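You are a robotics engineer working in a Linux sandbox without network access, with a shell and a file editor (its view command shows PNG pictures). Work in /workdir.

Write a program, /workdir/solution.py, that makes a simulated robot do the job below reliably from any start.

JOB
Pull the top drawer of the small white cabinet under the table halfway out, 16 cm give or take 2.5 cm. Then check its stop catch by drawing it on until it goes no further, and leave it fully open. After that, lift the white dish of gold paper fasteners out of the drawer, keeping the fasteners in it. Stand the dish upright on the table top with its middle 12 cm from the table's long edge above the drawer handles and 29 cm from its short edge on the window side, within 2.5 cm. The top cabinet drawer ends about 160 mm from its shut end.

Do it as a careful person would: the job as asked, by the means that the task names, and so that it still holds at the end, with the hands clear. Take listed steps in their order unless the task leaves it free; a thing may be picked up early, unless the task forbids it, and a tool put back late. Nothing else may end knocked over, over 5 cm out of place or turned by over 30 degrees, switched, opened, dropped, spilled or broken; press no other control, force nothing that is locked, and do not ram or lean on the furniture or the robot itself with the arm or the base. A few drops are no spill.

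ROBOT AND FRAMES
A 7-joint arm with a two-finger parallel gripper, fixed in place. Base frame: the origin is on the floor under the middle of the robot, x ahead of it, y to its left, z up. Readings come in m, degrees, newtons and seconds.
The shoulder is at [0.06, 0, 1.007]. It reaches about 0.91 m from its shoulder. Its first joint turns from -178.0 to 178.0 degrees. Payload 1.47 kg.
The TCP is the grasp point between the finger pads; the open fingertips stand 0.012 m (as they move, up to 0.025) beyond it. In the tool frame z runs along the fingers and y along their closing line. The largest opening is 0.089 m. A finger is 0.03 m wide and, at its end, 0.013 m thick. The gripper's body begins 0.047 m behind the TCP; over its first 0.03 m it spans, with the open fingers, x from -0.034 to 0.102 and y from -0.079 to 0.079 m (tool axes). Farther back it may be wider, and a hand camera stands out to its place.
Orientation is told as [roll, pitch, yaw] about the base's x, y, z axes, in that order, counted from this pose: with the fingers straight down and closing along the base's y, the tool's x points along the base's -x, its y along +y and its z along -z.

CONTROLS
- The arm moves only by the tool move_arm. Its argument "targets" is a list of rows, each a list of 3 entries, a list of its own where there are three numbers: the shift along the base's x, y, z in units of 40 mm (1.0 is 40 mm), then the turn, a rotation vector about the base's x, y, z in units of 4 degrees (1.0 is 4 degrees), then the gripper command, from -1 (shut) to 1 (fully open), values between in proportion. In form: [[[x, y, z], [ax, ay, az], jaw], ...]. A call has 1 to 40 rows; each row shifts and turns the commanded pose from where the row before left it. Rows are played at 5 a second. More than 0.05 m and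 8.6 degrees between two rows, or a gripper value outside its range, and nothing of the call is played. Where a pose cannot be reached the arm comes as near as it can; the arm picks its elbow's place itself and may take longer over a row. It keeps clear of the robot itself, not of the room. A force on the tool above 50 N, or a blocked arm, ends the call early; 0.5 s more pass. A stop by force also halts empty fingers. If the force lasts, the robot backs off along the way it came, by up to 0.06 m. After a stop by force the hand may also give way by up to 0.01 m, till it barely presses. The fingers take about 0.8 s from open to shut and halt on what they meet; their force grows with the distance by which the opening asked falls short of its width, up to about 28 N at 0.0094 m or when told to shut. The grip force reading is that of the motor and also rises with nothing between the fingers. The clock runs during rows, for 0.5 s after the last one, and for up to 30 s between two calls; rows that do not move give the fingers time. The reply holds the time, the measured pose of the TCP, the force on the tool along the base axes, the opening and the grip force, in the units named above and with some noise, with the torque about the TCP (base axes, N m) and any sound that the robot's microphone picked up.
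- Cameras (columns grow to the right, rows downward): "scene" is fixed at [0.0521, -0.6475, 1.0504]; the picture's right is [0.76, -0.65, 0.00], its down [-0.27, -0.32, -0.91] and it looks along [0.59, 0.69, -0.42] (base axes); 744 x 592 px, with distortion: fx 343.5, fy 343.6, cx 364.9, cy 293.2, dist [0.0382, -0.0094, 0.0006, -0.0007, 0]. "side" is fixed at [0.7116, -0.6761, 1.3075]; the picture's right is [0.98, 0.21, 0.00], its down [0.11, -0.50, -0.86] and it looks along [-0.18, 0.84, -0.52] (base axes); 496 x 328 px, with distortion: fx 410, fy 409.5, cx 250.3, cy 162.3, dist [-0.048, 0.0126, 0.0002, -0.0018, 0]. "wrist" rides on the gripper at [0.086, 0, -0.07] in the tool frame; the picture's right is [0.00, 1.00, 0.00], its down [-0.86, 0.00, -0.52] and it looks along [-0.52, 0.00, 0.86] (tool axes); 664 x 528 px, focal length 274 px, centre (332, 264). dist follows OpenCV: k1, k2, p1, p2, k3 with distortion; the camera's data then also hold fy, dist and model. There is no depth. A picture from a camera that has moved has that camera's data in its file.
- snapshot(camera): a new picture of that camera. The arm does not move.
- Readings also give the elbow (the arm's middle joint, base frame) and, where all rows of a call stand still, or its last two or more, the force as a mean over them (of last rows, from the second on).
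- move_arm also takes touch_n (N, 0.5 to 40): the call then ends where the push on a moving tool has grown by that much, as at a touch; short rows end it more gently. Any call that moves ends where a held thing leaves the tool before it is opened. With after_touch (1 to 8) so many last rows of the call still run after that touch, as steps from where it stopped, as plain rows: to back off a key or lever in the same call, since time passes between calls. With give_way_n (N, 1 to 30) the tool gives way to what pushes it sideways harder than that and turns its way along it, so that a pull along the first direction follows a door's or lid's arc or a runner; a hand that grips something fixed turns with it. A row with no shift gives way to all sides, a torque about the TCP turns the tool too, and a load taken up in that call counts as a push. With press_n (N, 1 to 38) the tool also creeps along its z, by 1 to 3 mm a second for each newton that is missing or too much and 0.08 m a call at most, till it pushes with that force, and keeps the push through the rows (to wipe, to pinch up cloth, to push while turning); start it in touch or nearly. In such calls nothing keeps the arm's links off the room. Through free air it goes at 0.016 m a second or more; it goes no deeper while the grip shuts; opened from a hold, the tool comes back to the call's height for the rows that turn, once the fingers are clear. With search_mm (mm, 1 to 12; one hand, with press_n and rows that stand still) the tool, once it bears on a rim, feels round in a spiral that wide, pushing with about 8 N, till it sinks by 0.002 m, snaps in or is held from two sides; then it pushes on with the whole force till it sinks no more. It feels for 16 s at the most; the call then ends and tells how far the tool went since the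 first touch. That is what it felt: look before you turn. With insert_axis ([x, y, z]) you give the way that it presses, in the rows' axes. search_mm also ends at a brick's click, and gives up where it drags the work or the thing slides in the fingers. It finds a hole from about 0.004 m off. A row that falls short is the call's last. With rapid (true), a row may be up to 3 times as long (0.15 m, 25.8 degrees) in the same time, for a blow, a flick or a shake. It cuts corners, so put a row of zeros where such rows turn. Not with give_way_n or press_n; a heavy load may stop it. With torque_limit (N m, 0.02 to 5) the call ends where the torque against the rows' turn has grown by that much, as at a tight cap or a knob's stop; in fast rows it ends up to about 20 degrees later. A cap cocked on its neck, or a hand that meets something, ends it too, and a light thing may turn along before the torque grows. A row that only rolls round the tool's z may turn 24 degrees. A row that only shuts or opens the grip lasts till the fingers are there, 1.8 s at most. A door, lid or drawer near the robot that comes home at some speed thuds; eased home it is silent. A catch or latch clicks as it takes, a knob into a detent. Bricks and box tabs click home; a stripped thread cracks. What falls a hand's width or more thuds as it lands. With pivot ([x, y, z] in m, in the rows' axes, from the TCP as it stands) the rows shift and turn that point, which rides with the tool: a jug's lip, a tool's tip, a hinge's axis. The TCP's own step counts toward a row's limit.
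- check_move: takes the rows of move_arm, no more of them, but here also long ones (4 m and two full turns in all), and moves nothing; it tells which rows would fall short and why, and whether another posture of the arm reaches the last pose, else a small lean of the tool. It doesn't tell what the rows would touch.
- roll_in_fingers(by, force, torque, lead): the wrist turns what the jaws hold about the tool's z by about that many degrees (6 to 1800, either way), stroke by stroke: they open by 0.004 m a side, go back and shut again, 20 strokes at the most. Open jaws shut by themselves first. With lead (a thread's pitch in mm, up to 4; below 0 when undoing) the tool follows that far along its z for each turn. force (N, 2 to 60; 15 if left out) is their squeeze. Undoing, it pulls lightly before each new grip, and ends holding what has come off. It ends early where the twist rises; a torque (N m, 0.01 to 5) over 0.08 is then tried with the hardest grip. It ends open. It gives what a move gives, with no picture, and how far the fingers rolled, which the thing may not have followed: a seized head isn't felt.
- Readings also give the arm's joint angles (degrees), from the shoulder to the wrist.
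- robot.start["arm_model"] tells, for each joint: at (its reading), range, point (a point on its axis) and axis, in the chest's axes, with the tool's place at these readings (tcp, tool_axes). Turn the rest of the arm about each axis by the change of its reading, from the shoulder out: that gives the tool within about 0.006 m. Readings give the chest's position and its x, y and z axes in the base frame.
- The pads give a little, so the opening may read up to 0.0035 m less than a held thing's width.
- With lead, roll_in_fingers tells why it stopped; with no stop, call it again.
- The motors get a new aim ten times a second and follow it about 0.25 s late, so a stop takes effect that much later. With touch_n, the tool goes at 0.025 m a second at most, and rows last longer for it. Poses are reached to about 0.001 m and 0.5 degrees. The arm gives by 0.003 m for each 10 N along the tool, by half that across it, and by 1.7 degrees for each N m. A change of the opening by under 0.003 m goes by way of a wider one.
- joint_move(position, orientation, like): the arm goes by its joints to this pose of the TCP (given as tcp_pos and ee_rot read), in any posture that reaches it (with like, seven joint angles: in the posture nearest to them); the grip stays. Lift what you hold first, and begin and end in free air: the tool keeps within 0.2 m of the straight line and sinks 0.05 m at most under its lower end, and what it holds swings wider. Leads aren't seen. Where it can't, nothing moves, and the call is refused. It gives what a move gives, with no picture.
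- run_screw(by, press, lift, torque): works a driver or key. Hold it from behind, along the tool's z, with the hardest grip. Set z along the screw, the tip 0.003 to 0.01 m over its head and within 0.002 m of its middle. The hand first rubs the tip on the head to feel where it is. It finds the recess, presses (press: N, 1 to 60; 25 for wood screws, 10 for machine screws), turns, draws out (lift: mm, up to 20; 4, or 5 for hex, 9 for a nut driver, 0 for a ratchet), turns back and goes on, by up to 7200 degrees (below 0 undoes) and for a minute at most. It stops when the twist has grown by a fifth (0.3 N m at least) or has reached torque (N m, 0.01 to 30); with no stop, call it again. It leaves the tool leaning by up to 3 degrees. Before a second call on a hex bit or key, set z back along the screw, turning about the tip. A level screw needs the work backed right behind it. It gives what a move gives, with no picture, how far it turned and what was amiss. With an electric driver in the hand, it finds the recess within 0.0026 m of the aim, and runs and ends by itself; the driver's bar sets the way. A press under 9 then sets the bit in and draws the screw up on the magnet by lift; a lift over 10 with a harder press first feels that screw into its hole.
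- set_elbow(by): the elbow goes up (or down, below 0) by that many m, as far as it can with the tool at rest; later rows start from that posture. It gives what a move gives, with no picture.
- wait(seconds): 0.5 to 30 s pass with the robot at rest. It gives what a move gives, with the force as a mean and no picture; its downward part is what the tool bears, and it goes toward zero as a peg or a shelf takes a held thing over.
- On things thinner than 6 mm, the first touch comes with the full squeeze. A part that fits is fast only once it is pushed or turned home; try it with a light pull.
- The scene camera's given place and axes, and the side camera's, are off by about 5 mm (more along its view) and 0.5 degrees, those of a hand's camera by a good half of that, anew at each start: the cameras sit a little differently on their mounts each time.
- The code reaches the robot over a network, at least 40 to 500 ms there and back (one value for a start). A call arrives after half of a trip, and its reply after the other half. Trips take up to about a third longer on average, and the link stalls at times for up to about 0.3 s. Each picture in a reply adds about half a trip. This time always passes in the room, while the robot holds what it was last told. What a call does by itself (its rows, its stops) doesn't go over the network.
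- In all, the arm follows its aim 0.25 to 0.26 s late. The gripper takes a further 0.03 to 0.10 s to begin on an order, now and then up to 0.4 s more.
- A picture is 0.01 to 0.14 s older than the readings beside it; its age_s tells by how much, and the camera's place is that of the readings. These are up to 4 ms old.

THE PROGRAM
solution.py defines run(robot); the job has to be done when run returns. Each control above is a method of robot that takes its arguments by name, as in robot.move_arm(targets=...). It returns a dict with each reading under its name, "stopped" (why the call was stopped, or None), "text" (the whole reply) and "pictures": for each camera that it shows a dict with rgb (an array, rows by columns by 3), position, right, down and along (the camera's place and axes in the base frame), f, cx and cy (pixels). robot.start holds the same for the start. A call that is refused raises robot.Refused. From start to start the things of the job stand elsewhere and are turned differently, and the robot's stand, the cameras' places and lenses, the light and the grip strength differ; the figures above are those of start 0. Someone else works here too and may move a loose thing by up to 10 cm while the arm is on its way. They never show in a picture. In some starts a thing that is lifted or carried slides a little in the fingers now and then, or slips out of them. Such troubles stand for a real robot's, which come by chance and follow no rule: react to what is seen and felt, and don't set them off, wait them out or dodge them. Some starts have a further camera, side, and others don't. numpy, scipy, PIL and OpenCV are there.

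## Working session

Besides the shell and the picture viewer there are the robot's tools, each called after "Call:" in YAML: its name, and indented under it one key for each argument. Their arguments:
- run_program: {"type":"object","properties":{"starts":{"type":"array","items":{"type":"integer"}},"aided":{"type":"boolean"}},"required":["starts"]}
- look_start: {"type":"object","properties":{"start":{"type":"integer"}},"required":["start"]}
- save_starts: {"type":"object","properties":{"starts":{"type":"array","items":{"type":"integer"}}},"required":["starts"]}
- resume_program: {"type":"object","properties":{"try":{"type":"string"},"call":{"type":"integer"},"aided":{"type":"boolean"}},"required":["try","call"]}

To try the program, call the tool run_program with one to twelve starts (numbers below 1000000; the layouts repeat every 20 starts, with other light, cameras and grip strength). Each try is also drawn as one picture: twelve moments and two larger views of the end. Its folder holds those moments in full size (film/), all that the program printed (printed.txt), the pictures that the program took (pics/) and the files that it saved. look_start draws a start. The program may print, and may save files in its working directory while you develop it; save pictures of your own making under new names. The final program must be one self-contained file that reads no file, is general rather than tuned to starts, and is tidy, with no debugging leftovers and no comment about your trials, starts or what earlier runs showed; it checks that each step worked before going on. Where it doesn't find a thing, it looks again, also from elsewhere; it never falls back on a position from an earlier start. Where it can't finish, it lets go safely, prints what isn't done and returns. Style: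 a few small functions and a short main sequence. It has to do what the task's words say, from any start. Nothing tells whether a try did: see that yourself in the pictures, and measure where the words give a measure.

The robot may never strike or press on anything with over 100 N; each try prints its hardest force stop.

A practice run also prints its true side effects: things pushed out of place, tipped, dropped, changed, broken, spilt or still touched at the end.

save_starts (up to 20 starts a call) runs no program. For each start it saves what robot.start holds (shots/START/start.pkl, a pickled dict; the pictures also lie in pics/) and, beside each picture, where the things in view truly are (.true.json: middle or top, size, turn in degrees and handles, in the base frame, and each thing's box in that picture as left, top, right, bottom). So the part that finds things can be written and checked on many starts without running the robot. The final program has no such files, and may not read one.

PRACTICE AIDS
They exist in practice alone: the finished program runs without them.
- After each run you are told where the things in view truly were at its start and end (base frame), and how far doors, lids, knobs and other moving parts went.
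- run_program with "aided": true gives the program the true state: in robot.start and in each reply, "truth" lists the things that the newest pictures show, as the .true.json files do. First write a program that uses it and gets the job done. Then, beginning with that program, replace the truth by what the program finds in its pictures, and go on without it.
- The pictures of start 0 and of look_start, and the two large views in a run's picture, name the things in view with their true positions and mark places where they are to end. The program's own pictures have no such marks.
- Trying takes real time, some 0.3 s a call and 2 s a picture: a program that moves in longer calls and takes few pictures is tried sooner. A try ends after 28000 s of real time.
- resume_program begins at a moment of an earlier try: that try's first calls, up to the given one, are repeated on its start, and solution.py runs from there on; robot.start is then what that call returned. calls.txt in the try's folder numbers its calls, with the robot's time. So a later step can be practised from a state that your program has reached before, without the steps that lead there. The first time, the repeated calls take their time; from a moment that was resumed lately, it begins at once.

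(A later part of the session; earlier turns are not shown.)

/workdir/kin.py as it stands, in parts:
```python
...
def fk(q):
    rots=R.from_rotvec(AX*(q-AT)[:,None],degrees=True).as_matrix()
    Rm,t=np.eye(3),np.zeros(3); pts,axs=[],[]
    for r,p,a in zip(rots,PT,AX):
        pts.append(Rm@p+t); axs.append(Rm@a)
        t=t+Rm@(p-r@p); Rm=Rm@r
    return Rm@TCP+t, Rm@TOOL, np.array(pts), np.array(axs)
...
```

View /workdir/m1.png

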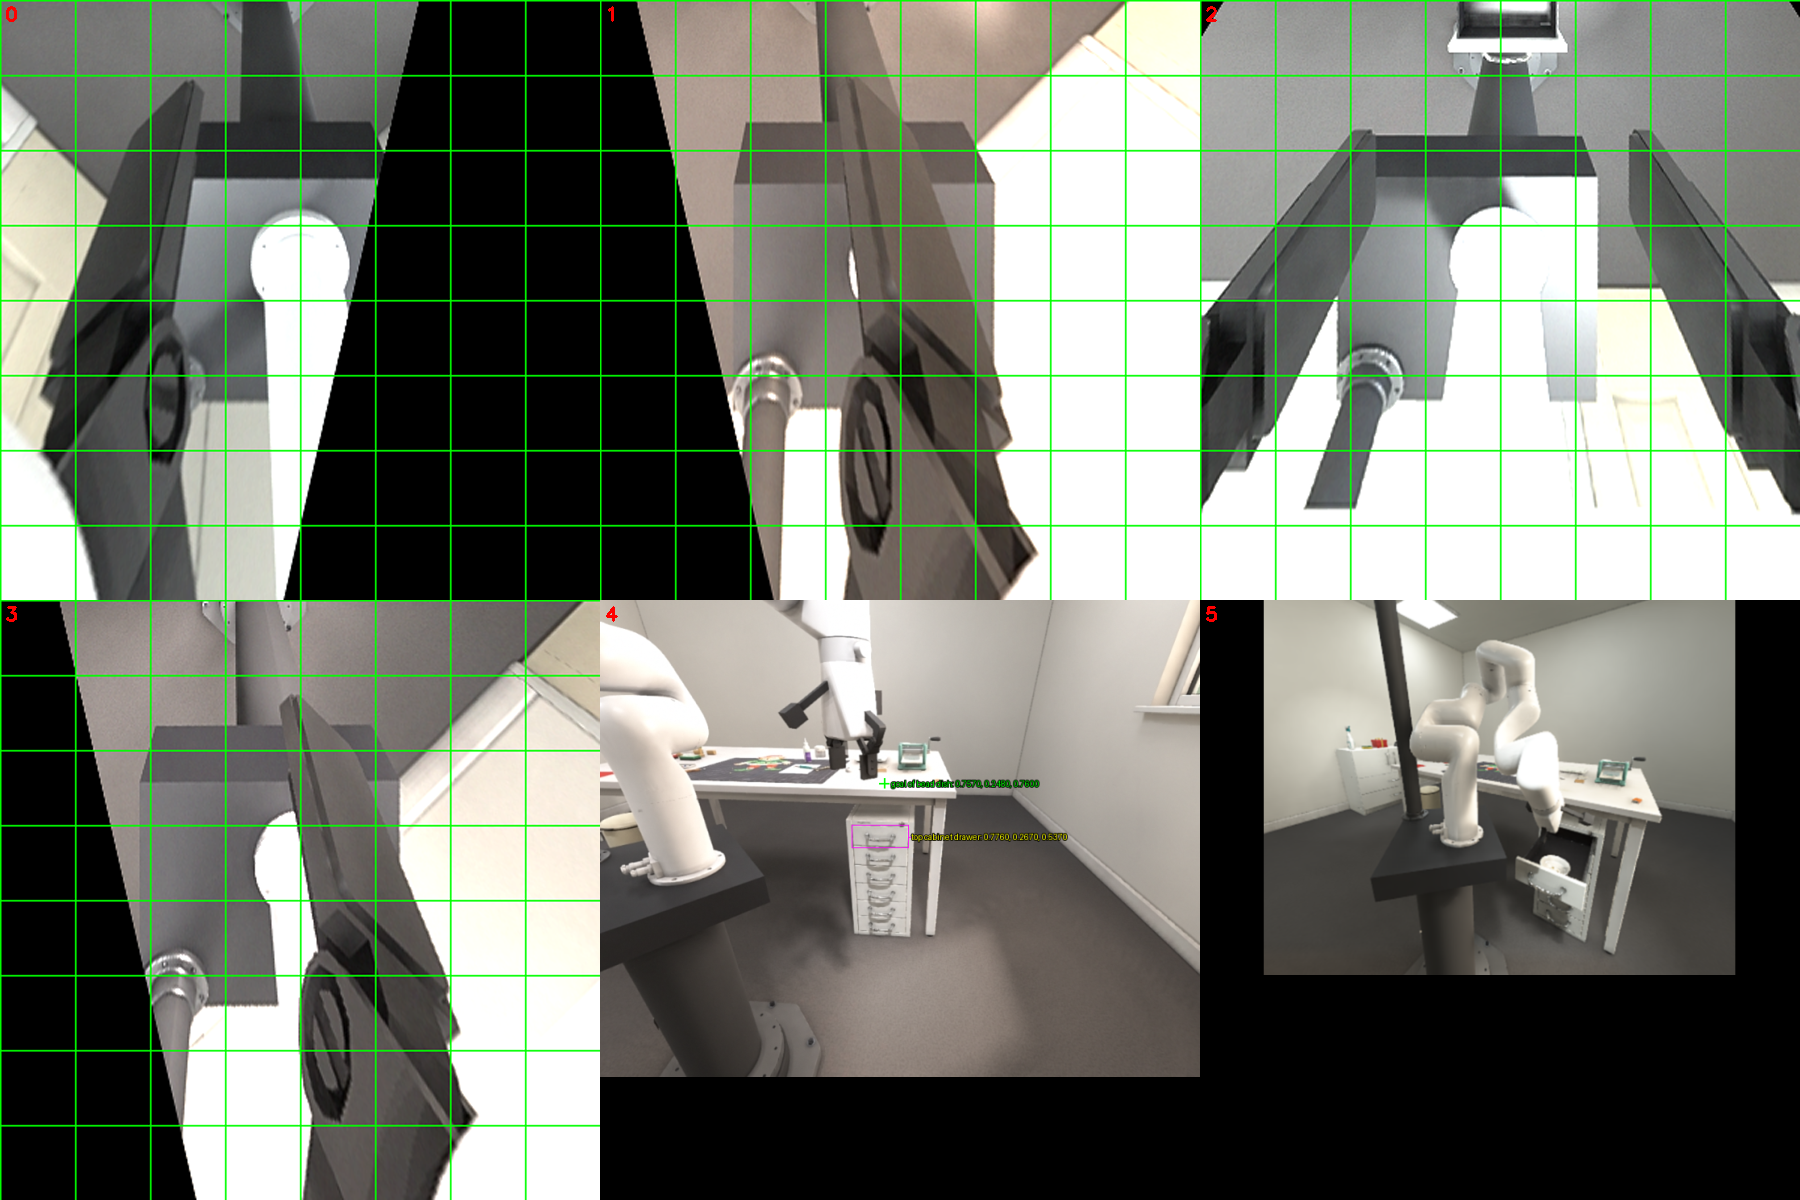

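```bash
cd /workdir; python3 - <<'EOF'
from kin import *
import glob
np.set_printoptions(precision=3,suppress=True,linewidth=200)
lo,hi=np.array([-.135,-.127,.68]),np.array([.165,.22,.74])
def d(p): return np.linalg.norm(np.maximum(np.maximum(lo-p,p-hi),0),axis=-1)
seen=set()
rows=[]
for f in sorted(glob.glob('runs/01*/log.txt')):
    for l in open(f):
        m=re.search(r'q\[(.*?)\]',l)
        if not m or m.group(1) in seen: continue
        seen.add(m.group(1))
        q=np.array(eval(m.group(1)),float); p,r,pts,axs=fk(q)
        w=pts[4]; fl=pts[6]
        dd=[d(w),d(w+.06*axs[5]),d(w-.06*axs[5]),d(fl-.097*r[:,2]),d(fl), d(w-.1*axs[4]), d(w-.2*axs[4])]
        base=np.hypot(*(np.array([w,fl-.097*r[:,2],fl])[:,:2]-[.06,0]).T)
        if min(dd)<0.09 or "robot's body" in l or base.min()<.2: rows.append((min(dd),f.split('/')[1],q.astype(int),np.array(dd),base,"BODY" if "robot's body" in l else ''))
for r in sorted(rows,key=lambda r:r[0]): print(*r[1:])
EOF
```

```text
010_start16 [ 56  95 -37 147 -12 -78 -21] [0.065 0.012 0.12  0.093 0.132 0.101 0.14 ] [0.185 0.191 0.237] 
011_start6 [ 61  90 -34 147 -18 -93 -56] [0.069 0.013 0.126 0.092 0.117 0.101 0.142] [0.177 0.183 0.231] 
010_start16 [ 57  95 -37 147 -12 -78 -21] [0.066 0.013 0.122 0.093 0.132 0.101 0.139] [0.185 0.191 0.237] 
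011_start6 [ 46  84 -23 140 -19 -82 -72] [0.066 0.016 0.116 0.095 0.135 0.104 0.165] [0.171 0.204 0.255] 
012_start18 [ -34   73  -13  131  -72  -64 -114] [0.075 0.018 0.132 0.107 0.14  0.123 0.208] [0.239 0.267 0.278] 
012_start18 [ -32   72  -12  132  -68  -62 -114] [0.071 0.02  0.128 0.113 0.151 0.125 0.213] [0.236 0.268 0.283] 
011_start6 [ 49  85 -25 140 -18 -84 -69] [0.071 0.02  0.121 0.096 0.136 0.104 0.161] [0.176 0.205 0.257] 
010_start16 [ 38  81 -30 146 -14 -70 -43] [0.065 0.025 0.107 0.116 0.155 0.127 0.198] [0.18  0.215 0.26 ] BODY
010_start16 [ 38  81 -30 146 -13 -70 -43] [0.065 0.025 0.107 0.116 0.156 0.127 0.198] [0.18  0.215 0.261] 
010_start16 [ 42  77 -33 154 -15 -74 -42] [0.067 0.029 0.11  0.117 0.137 0.138 0.208] [0.164 0.196 0.242] 
010_start16 [ 44  85 -34 145 -14 -71 -36] [0.075 0.031 0.122 0.118 0.159 0.127 0.187] [0.192 0.218 0.264] 
012_start18 [ -32   78   -9  126  -66  -62 -115] [0.072 0.031 0.128 0.118 0.164 0.116 0.194] [0.235 0.27  0.29 ] 
012_start18 [ -32   78   -9  126  -66  -62 -114] [0.072 0.031 0.128 0.118 0.164 0.116 0.194] [0.235 0.27  0.29 ] 
010_start16 [ 44  78 -35 154 -16 -74 -39] [0.073 0.032 0.118 0.12  0.139 0.14  0.207] [0.169 0.198 0.244] 
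010_start16 [ 61  92 -39 156 -14 -82 -20] [0.075 0.037 0.128 0.099 0.109 0.111 0.148] [0.165 0.169 0.214] 
012_start7 [  96  -72 -156  144  -56  -20 -156] [0.041 0.07  0.059 0.116 0.152 0.113 0.21 ] [0.196 0.267 0.282] BODY
012_start7 [  96  -70 -156  145  -56  -20 -154] [0.043 0.073 0.062 0.118 0.15  0.121 0.218] [0.197 0.268 0.282] BODY
012_start14 [  96  -71 -156  144  -57  -20 -154] [0.043 0.071 0.064 0.118 0.152 0.118 0.215] [0.199 0.269 0.285] BODY
011_start16 [ 100  -75 -144  146 -169   48   10] [0.102 0.043 0.161 0.089 0.128 0.131 0.205] [0.215 0.188 0.233] 
011_start16 [ 100  -75 -144  146 -169   47   10] [0.102 0.043 0.161 0.089 0.127 0.131 0.205] [0.215 0.187 0.232] 
012_start11 [  95  -71 -155  145  -55  -19 -156] [0.044 0.076 0.059 0.118 0.152 0.118 0.215] [0.197 0.268 0.283] BODY
012_start9 [ 101  -80 -159  137  -55  -23 -156] [0.044 0.056 0.053 0.113 0.158 0.082 0.174] [0.194 0.266 0.283] BODY
012_start7 [ 100  -80 -159  136  -57  -22 -155] [0.044 0.054 0.061 0.115 0.158 0.085 0.177] [0.199 0.27  0.287] BODY
012_start7 [ 100  -80 -159  136  -58  -22 -155] [0.044 0.053 0.062 0.115 0.159 0.085 0.177] [0.199 0.269 0.286] BODY
012_start7 [ 100  -80 -159  136  -58  -22 -156] [0.044 0.053 0.062 0.115 0.159 0.085 0.177] [0.199 0.269 0.286] 
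012_start2 [ 14  78 -39 145 126  99 -94] [0.072 0.125 0.044 0.072 0.062 0.147 0.232] [0.223 0.228 0.218] 
012_start14 [  97  -71 -156  144  -57  -20 -154] [0.045 0.072 0.064 0.12  0.154 0.117 0.213] [0.199 0.269 0.285] 
012_start9 [  97  -71 -156  144  -57  -21 -153] [0.045 0.072 0.064 0.12  0.155 0.117 0.213] [0.199 0.269 0.286] BODY
012_start18 [ -68   78   15  133  -66  -31 -139] [0.051 0.045 0.083 0.118 0.164 0.092 0.18 ] [0.207 0.268 0.288] BODY
012_start2 [ 15  78 -39 145 126  98 -93] [0.073 0.126 0.045 0.071 0.063 0.148 0.233] [0.223 0.228 0.218] 
012_start11 [  99  -80 -158  137  -55  -22 -158] [0.045 0.058 0.056 0.115 0.159 0.084 0.177] [0.197 0.269 0.287] BODY
012_start11 [  99  -80 -158  137  -55  -21 -158] [0.045 0.058 0.056 0.115 0.159 0.084 0.177] [0.197 0.269 0.286] 
012_start14 [  99  -80 -158  137  -56  -21 -158] [0.045 0.057 0.056 0.115 0.159 0.084 0.177] [0.197 0.269 0.286] BODY
012_start14 [  99  -80 -158  137  -56  -22 -158] [0.045 0.057 0.056 0.115 0.159 0.084 0.177] [0.197 0.269 0.287] 
012_start7 [ 100  -77 -158  139  -54  -22 -157] [0.046 0.061 0.057 0.116 0.158 0.094 0.188] [0.198 0.27  0.287] BODY
012_start2 [ 122  -81 -161  140  -42  -41 -156] [0.055 0.066 0.046 0.119 0.169 0.083 0.156] [0.168 0.24  0.276] BODY
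012_start9 [ 102  -80 -159  137  -55  -24 -156] [0.046 0.057 0.053 0.114 0.16  0.081 0.173] [0.194 0.266 0.285] BODY
012_start14 [  99  -79 -158  137  -55  -22 -158] [0.046 0.059 0.06  0.117 0.16  0.09  0.182] [0.201 0.273 0.29 ] BODY
012_start9 [ 101  -80 -159  136  -56  -23 -156] [0.047 0.057 0.06  0.116 0.161 0.084 0.176] [0.199 0.27  0.288] 
012_start2 [ 123  -81 -161  140  -42  -41 -156] [0.056 0.066 0.047 0.121 0.17  0.085 0.157] [0.168 0.24  0.276] 
012_start7 [ 101  -77 -158  139  -53  -23 -157] [0.048 0.063 0.057 0.117 0.16  0.093 0.187] [0.198 0.27  0.288] BODY
012_start18 [ -30   77   -7  126  -63  -60 -114] [0.081 0.048 0.131 0.132 0.181 0.125 0.202] [0.239 0.277 0.301] 
012_start9 [ 104  -75 -159  140  -52  -25 -155] [0.049 0.065 0.057 0.118 0.161 0.098 0.192] [0.198 0.27  0.288] 
012_start2 [ 124  -76 -160  144  -39  -41 -155] [0.058 0.075 0.049 0.125 0.171 0.103 0.178] [0.17  0.243 0.278] 
012_start18 [ -77   79   20  135  -60  -24 -150] [0.05  0.054 0.071 0.12  0.164 0.09  0.18 ] [0.205 0.273 0.291] 
012_start11 [ 103  -75 -158  140  -51  -24 -156] [0.052 0.07  0.059 0.121 0.164 0.1   0.193] [0.201 0.273 0.292] 
012_start18 [ -74   74   20  139  -58  -26 -148] [0.052 0.06  0.071 0.122 0.166 0.103 0.196] [0.204 0.272 0.292] 
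012_start14 [ 104  -74 -158  141  -50  -24 -156] [0.052 0.072 0.057 0.122 0.164 0.103 0.196] [0.199 0.272 0.29 ] 
012_start7 [ 104  -74 -158  140  -53  -24 -154] [0.055 0.071 0.066 0.126 0.168 0.105 0.197] [0.204 0.275 0.294] 
012_start7 [ 105  -77 -158  139  -50  -25 -157] [0.056 0.071 0.055 0.123 0.168 0.093 0.183] [0.198 0.271 0.292] 
012_start7 [ 100  -76 -152  143  -46  -22 -162] [0.067 0.095 0.055 0.133 0.179 0.104 0.192] [0.201 0.275 0.299] 
011_start16 [  95  -67 -141  154 -168   46   10] [0.109 0.057 0.166 0.097 0.108 0.159 0.238] [0.199 0.168 0.214] 
012_start7 [  99  -75 -151  144  -46  -21 -161] [0.069 0.099 0.057 0.135 0.18  0.11  0.197] [0.202 0.276 0.299] 
012_start7 [ 104  -76 -157  140  -51  -25 -157] [0.058 0.074 0.058 0.125 0.171 0.098 0.188] [0.2   0.272 0.294] 
012_start7 [ 101  -75 -152  143  -45  -23 -162] [0.07  0.098 0.058 0.136 0.182 0.109 0.196] [0.204 0.278 0.302] 
012_start9 [  80  -67 -150  149  -65   -9 -152] [0.06  0.088 0.08  0.126 0.131 0.151 0.244] [0.201 0.267 0.275] 
012_start2 [ 12  77 -46 148 119 103 -96] [0.102 0.147 0.08  0.099 0.06  0.159 0.242] [0.233 0.242 0.225] 
012_start7 [  88  -70 -149  148  -56  -14 -156] [0.061 0.098 0.062 0.132 0.159 0.134 0.227] [0.201 0.272 0.288] 
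012_start11 [  78  -67 -149  150  -62   -7 -156] [0.062 0.094 0.077 0.125 0.128 0.152 0.245] [0.198 0.266 0.272] 
012_start14 [  80  -66 -150  149  -64   -9 -153] [0.064 0.09  0.084 0.129 0.131 0.155 0.248] [0.204 0.269 0.277] 
012_start7 [  78  -66 -149  150  -64   -8 -154] [0.066 0.094 0.082 0.129 0.129 0.156 0.249] [0.201 0.267 0.274] 
012_start4 [ 175  -78 -134  135    1  -33 -175] [0.089 0.129 0.075 0.158 0.171 0.169 0.252] [0.295 0.348 0.398] 
012_start4 [ 175  -78 -133  135    1  -33 -176] [0.092 0.134 0.075 0.159 0.173 0.171 0.253] [0.298 0.351 0.402] 
012_start13 [  68  -84 -146  133  -54    9 -174] [0.087 0.076 0.116 0.156 0.155 0.136 0.206] [0.247 0.32  0.315] 
012_start13 [  67  -84 -146  132  -54    9 -174] [0.093 0.079 0.124 0.161 0.158 0.14  0.208] [0.252 0.325 0.319] 
012_start1 [  66  -85 -145  132  -56   11 -173] [0.094 0.079 0.125 0.162 0.159 0.139 0.205] [0.253 0.325 0.319] 
012_start1 [  66  -85 -145  132  -56   12 -173] [0.094 0.079 0.125 0.161 0.157 0.139 0.205] [0.253 0.325 0.318] 
011_start0 [-100   80   34  136  -60   -1 -157] [0.08  0.084 0.107 0.154 0.177 0.128 0.212] [0.244 0.315 0.323] 
011_start0 [ -89   84   30  131  -54   -9 -160] [0.084 0.093 0.096 0.157 0.193 0.105 0.185] [0.241 0.314 0.329] 
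012_start3 [ -66   76    8  116  -97  -35 -105] [0.142 0.084 0.201 0.156 0.175 0.167 0.228] [0.306 0.32  0.326] 
012_start3 [ -66   77    7  115  -98  -36 -104] [0.143 0.085 0.202 0.154 0.171 0.166 0.225] [0.305 0.318 0.322] 
012_start14 [ 114  -76 -152  140  -37  -29 -159] [0.098 0.119 0.085 0.163 0.21  0.122 0.193] [0.216 0.288 0.321] 
011_start16 [  8  58 -10 149  -8 -49 -79] [0.097 0.086 0.108 0.172 0.193 0.185 0.28 ] [0.194 0.262 0.299] 
012_start9 [ 117  -76 -153  140  -38  -31 -157] [0.097 0.115 0.087 0.163 0.21  0.123 0.193] [0.212 0.285 0.319] 
011_start0 [ -88   83   30  131  -53   -9 -160] [0.087 0.096 0.099 0.16  0.195 0.11  0.189] [0.244 0.317 0.332] 
012_start14 [ 116  -75 -153  140  -38  -30 -157] [0.098 0.117 0.087 0.164 0.211 0.125 0.197] [0.216 0.288 0.321] 
012_start9 [ 115  -76 -151  140  -33  -30 -162] [0.104 0.127 0.088 0.168 0.215 0.128 0.196] [0.219 0.291 0.326] 
011_start0 [ -89   84   31  131  -54   -9 -160] [0.089 0.098 0.1   0.161 0.198 0.108 0.186] [0.245 0.318 0.334] 
012_start7 [ 115  -75 -152  140  -37  -29 -158] [0.101 0.122 0.089 0.167 0.214 0.128 0.199] [0.219 0.292 0.324] 
010_start16 [ 37  58 -40 164 -47 -47 -40] [0.123 0.114 0.146 0.148 0.095 0.204 0.286] [0.162 0.196 0.199] 
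011_start16 [  2  43  -6 169  -8 -33 -85] [0.116 0.116 0.117 0.149 0.096 0.212 0.31 ] [0.123 0.198 0.2  ] BODY
011_start16 [  0  43  -4 169  -5 -33 -88] [0.116 0.115 0.116 0.148 0.096 0.211 0.31 ] [0.123 0.198 0.2  ] 
010_start16 [ 37  58 -40 164 -47 -48 -40] [0.123 0.114 0.146 0.149 0.097 0.204 0.286] [0.162 0.196 0.2  ] 
010_start16 [ 37  58 -40 163 -48 -47 -39] [0.123 0.112 0.149 0.15  0.1   0.205 0.287] [0.167 0.201 0.204] 
011_start16 [  0  27  -4 175  -6 -23 -88] [0.159 0.159 0.159 0.185 0.114 0.257 0.356] [0.124 0.199 0.201] 
010_start16 [ 40  44 -50 169 -58 -39 -37] [0.166 0.159 0.186 0.186 0.115 0.252 0.339] [0.164 0.196 0.2  ] 
012_start2 [ 104  -41 -132  166  -36  -27 -138] [0.174 0.202 0.147 0.237 0.222 0.252 0.334] [0.182 0.249 0.289] 
012_start2 [ 60  50 -87 169 104  92 -68] [0.247 0.278 0.225 0.199 0.152 0.314 0.381] [0.194 0.22  0.226] 
012_start2 [ 66  50 -92 170 103  92 -64] [0.258 0.291 0.234 0.21  0.165 0.323 0.388] [0.19  0.219 0.227] BODY
012_start2 [ 67  50 -92 170 103  92 -64] [0.259 0.292 0.234 0.21  0.166 0.323 0.387] [0.19  0.219 0.227] 
010_start16 [-10  15   8 177   2 -42 -94] [0.188 0.19  0.185 0.242 0.198 0.287 0.387] [0.131 0.197 0.246] 
010_start16 [ 61  32 -74 170 -48 -44 -44] [0.224 0.195 0.256 0.264 0.221 0.309 0.395] [0.183 0.219 0.265] 
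010_start16 [ 63  38 -76 169 -52 -48 -37] [0.227 0.196 0.264 0.263 0.219 0.307 0.387] [0.189 0.218 0.263] 
010_start16 [ -8   8   5 175  -1 -31 -91] [0.209 0.211 0.208 0.265 0.222 0.308 0.408] [0.152 0.219 0.265] 
011_start16 [ -9 -12   9 173   7  18 -96] [0.275 0.277 0.273 0.304 0.225 0.362 0.455] [0.175 0.251 0.252] 
011_start16 [  -4  -27    7  176   13   10 -101] [0.302 0.308 0.297 0.347 0.282 0.384 0.469] [0.157 0.226 0.261] 
011_start16 [  -5  -22    8  172   13    8 -100] [0.309 0.314 0.303 0.357 0.297 0.387 0.473] [0.177 0.247 0.283] 
011_start16 [ 38 -59 -38 161 -48  50 -57] [0.43  0.411 0.449 0.47  0.404 0.451 0.478] [0.178 0.226 0.271] 
011_start16 [ 35 -58 -35 162 -47  47 -58] [0.428 0.409 0.449 0.47  0.405 0.453 0.482] [0.172 0.221 0.269] 
```

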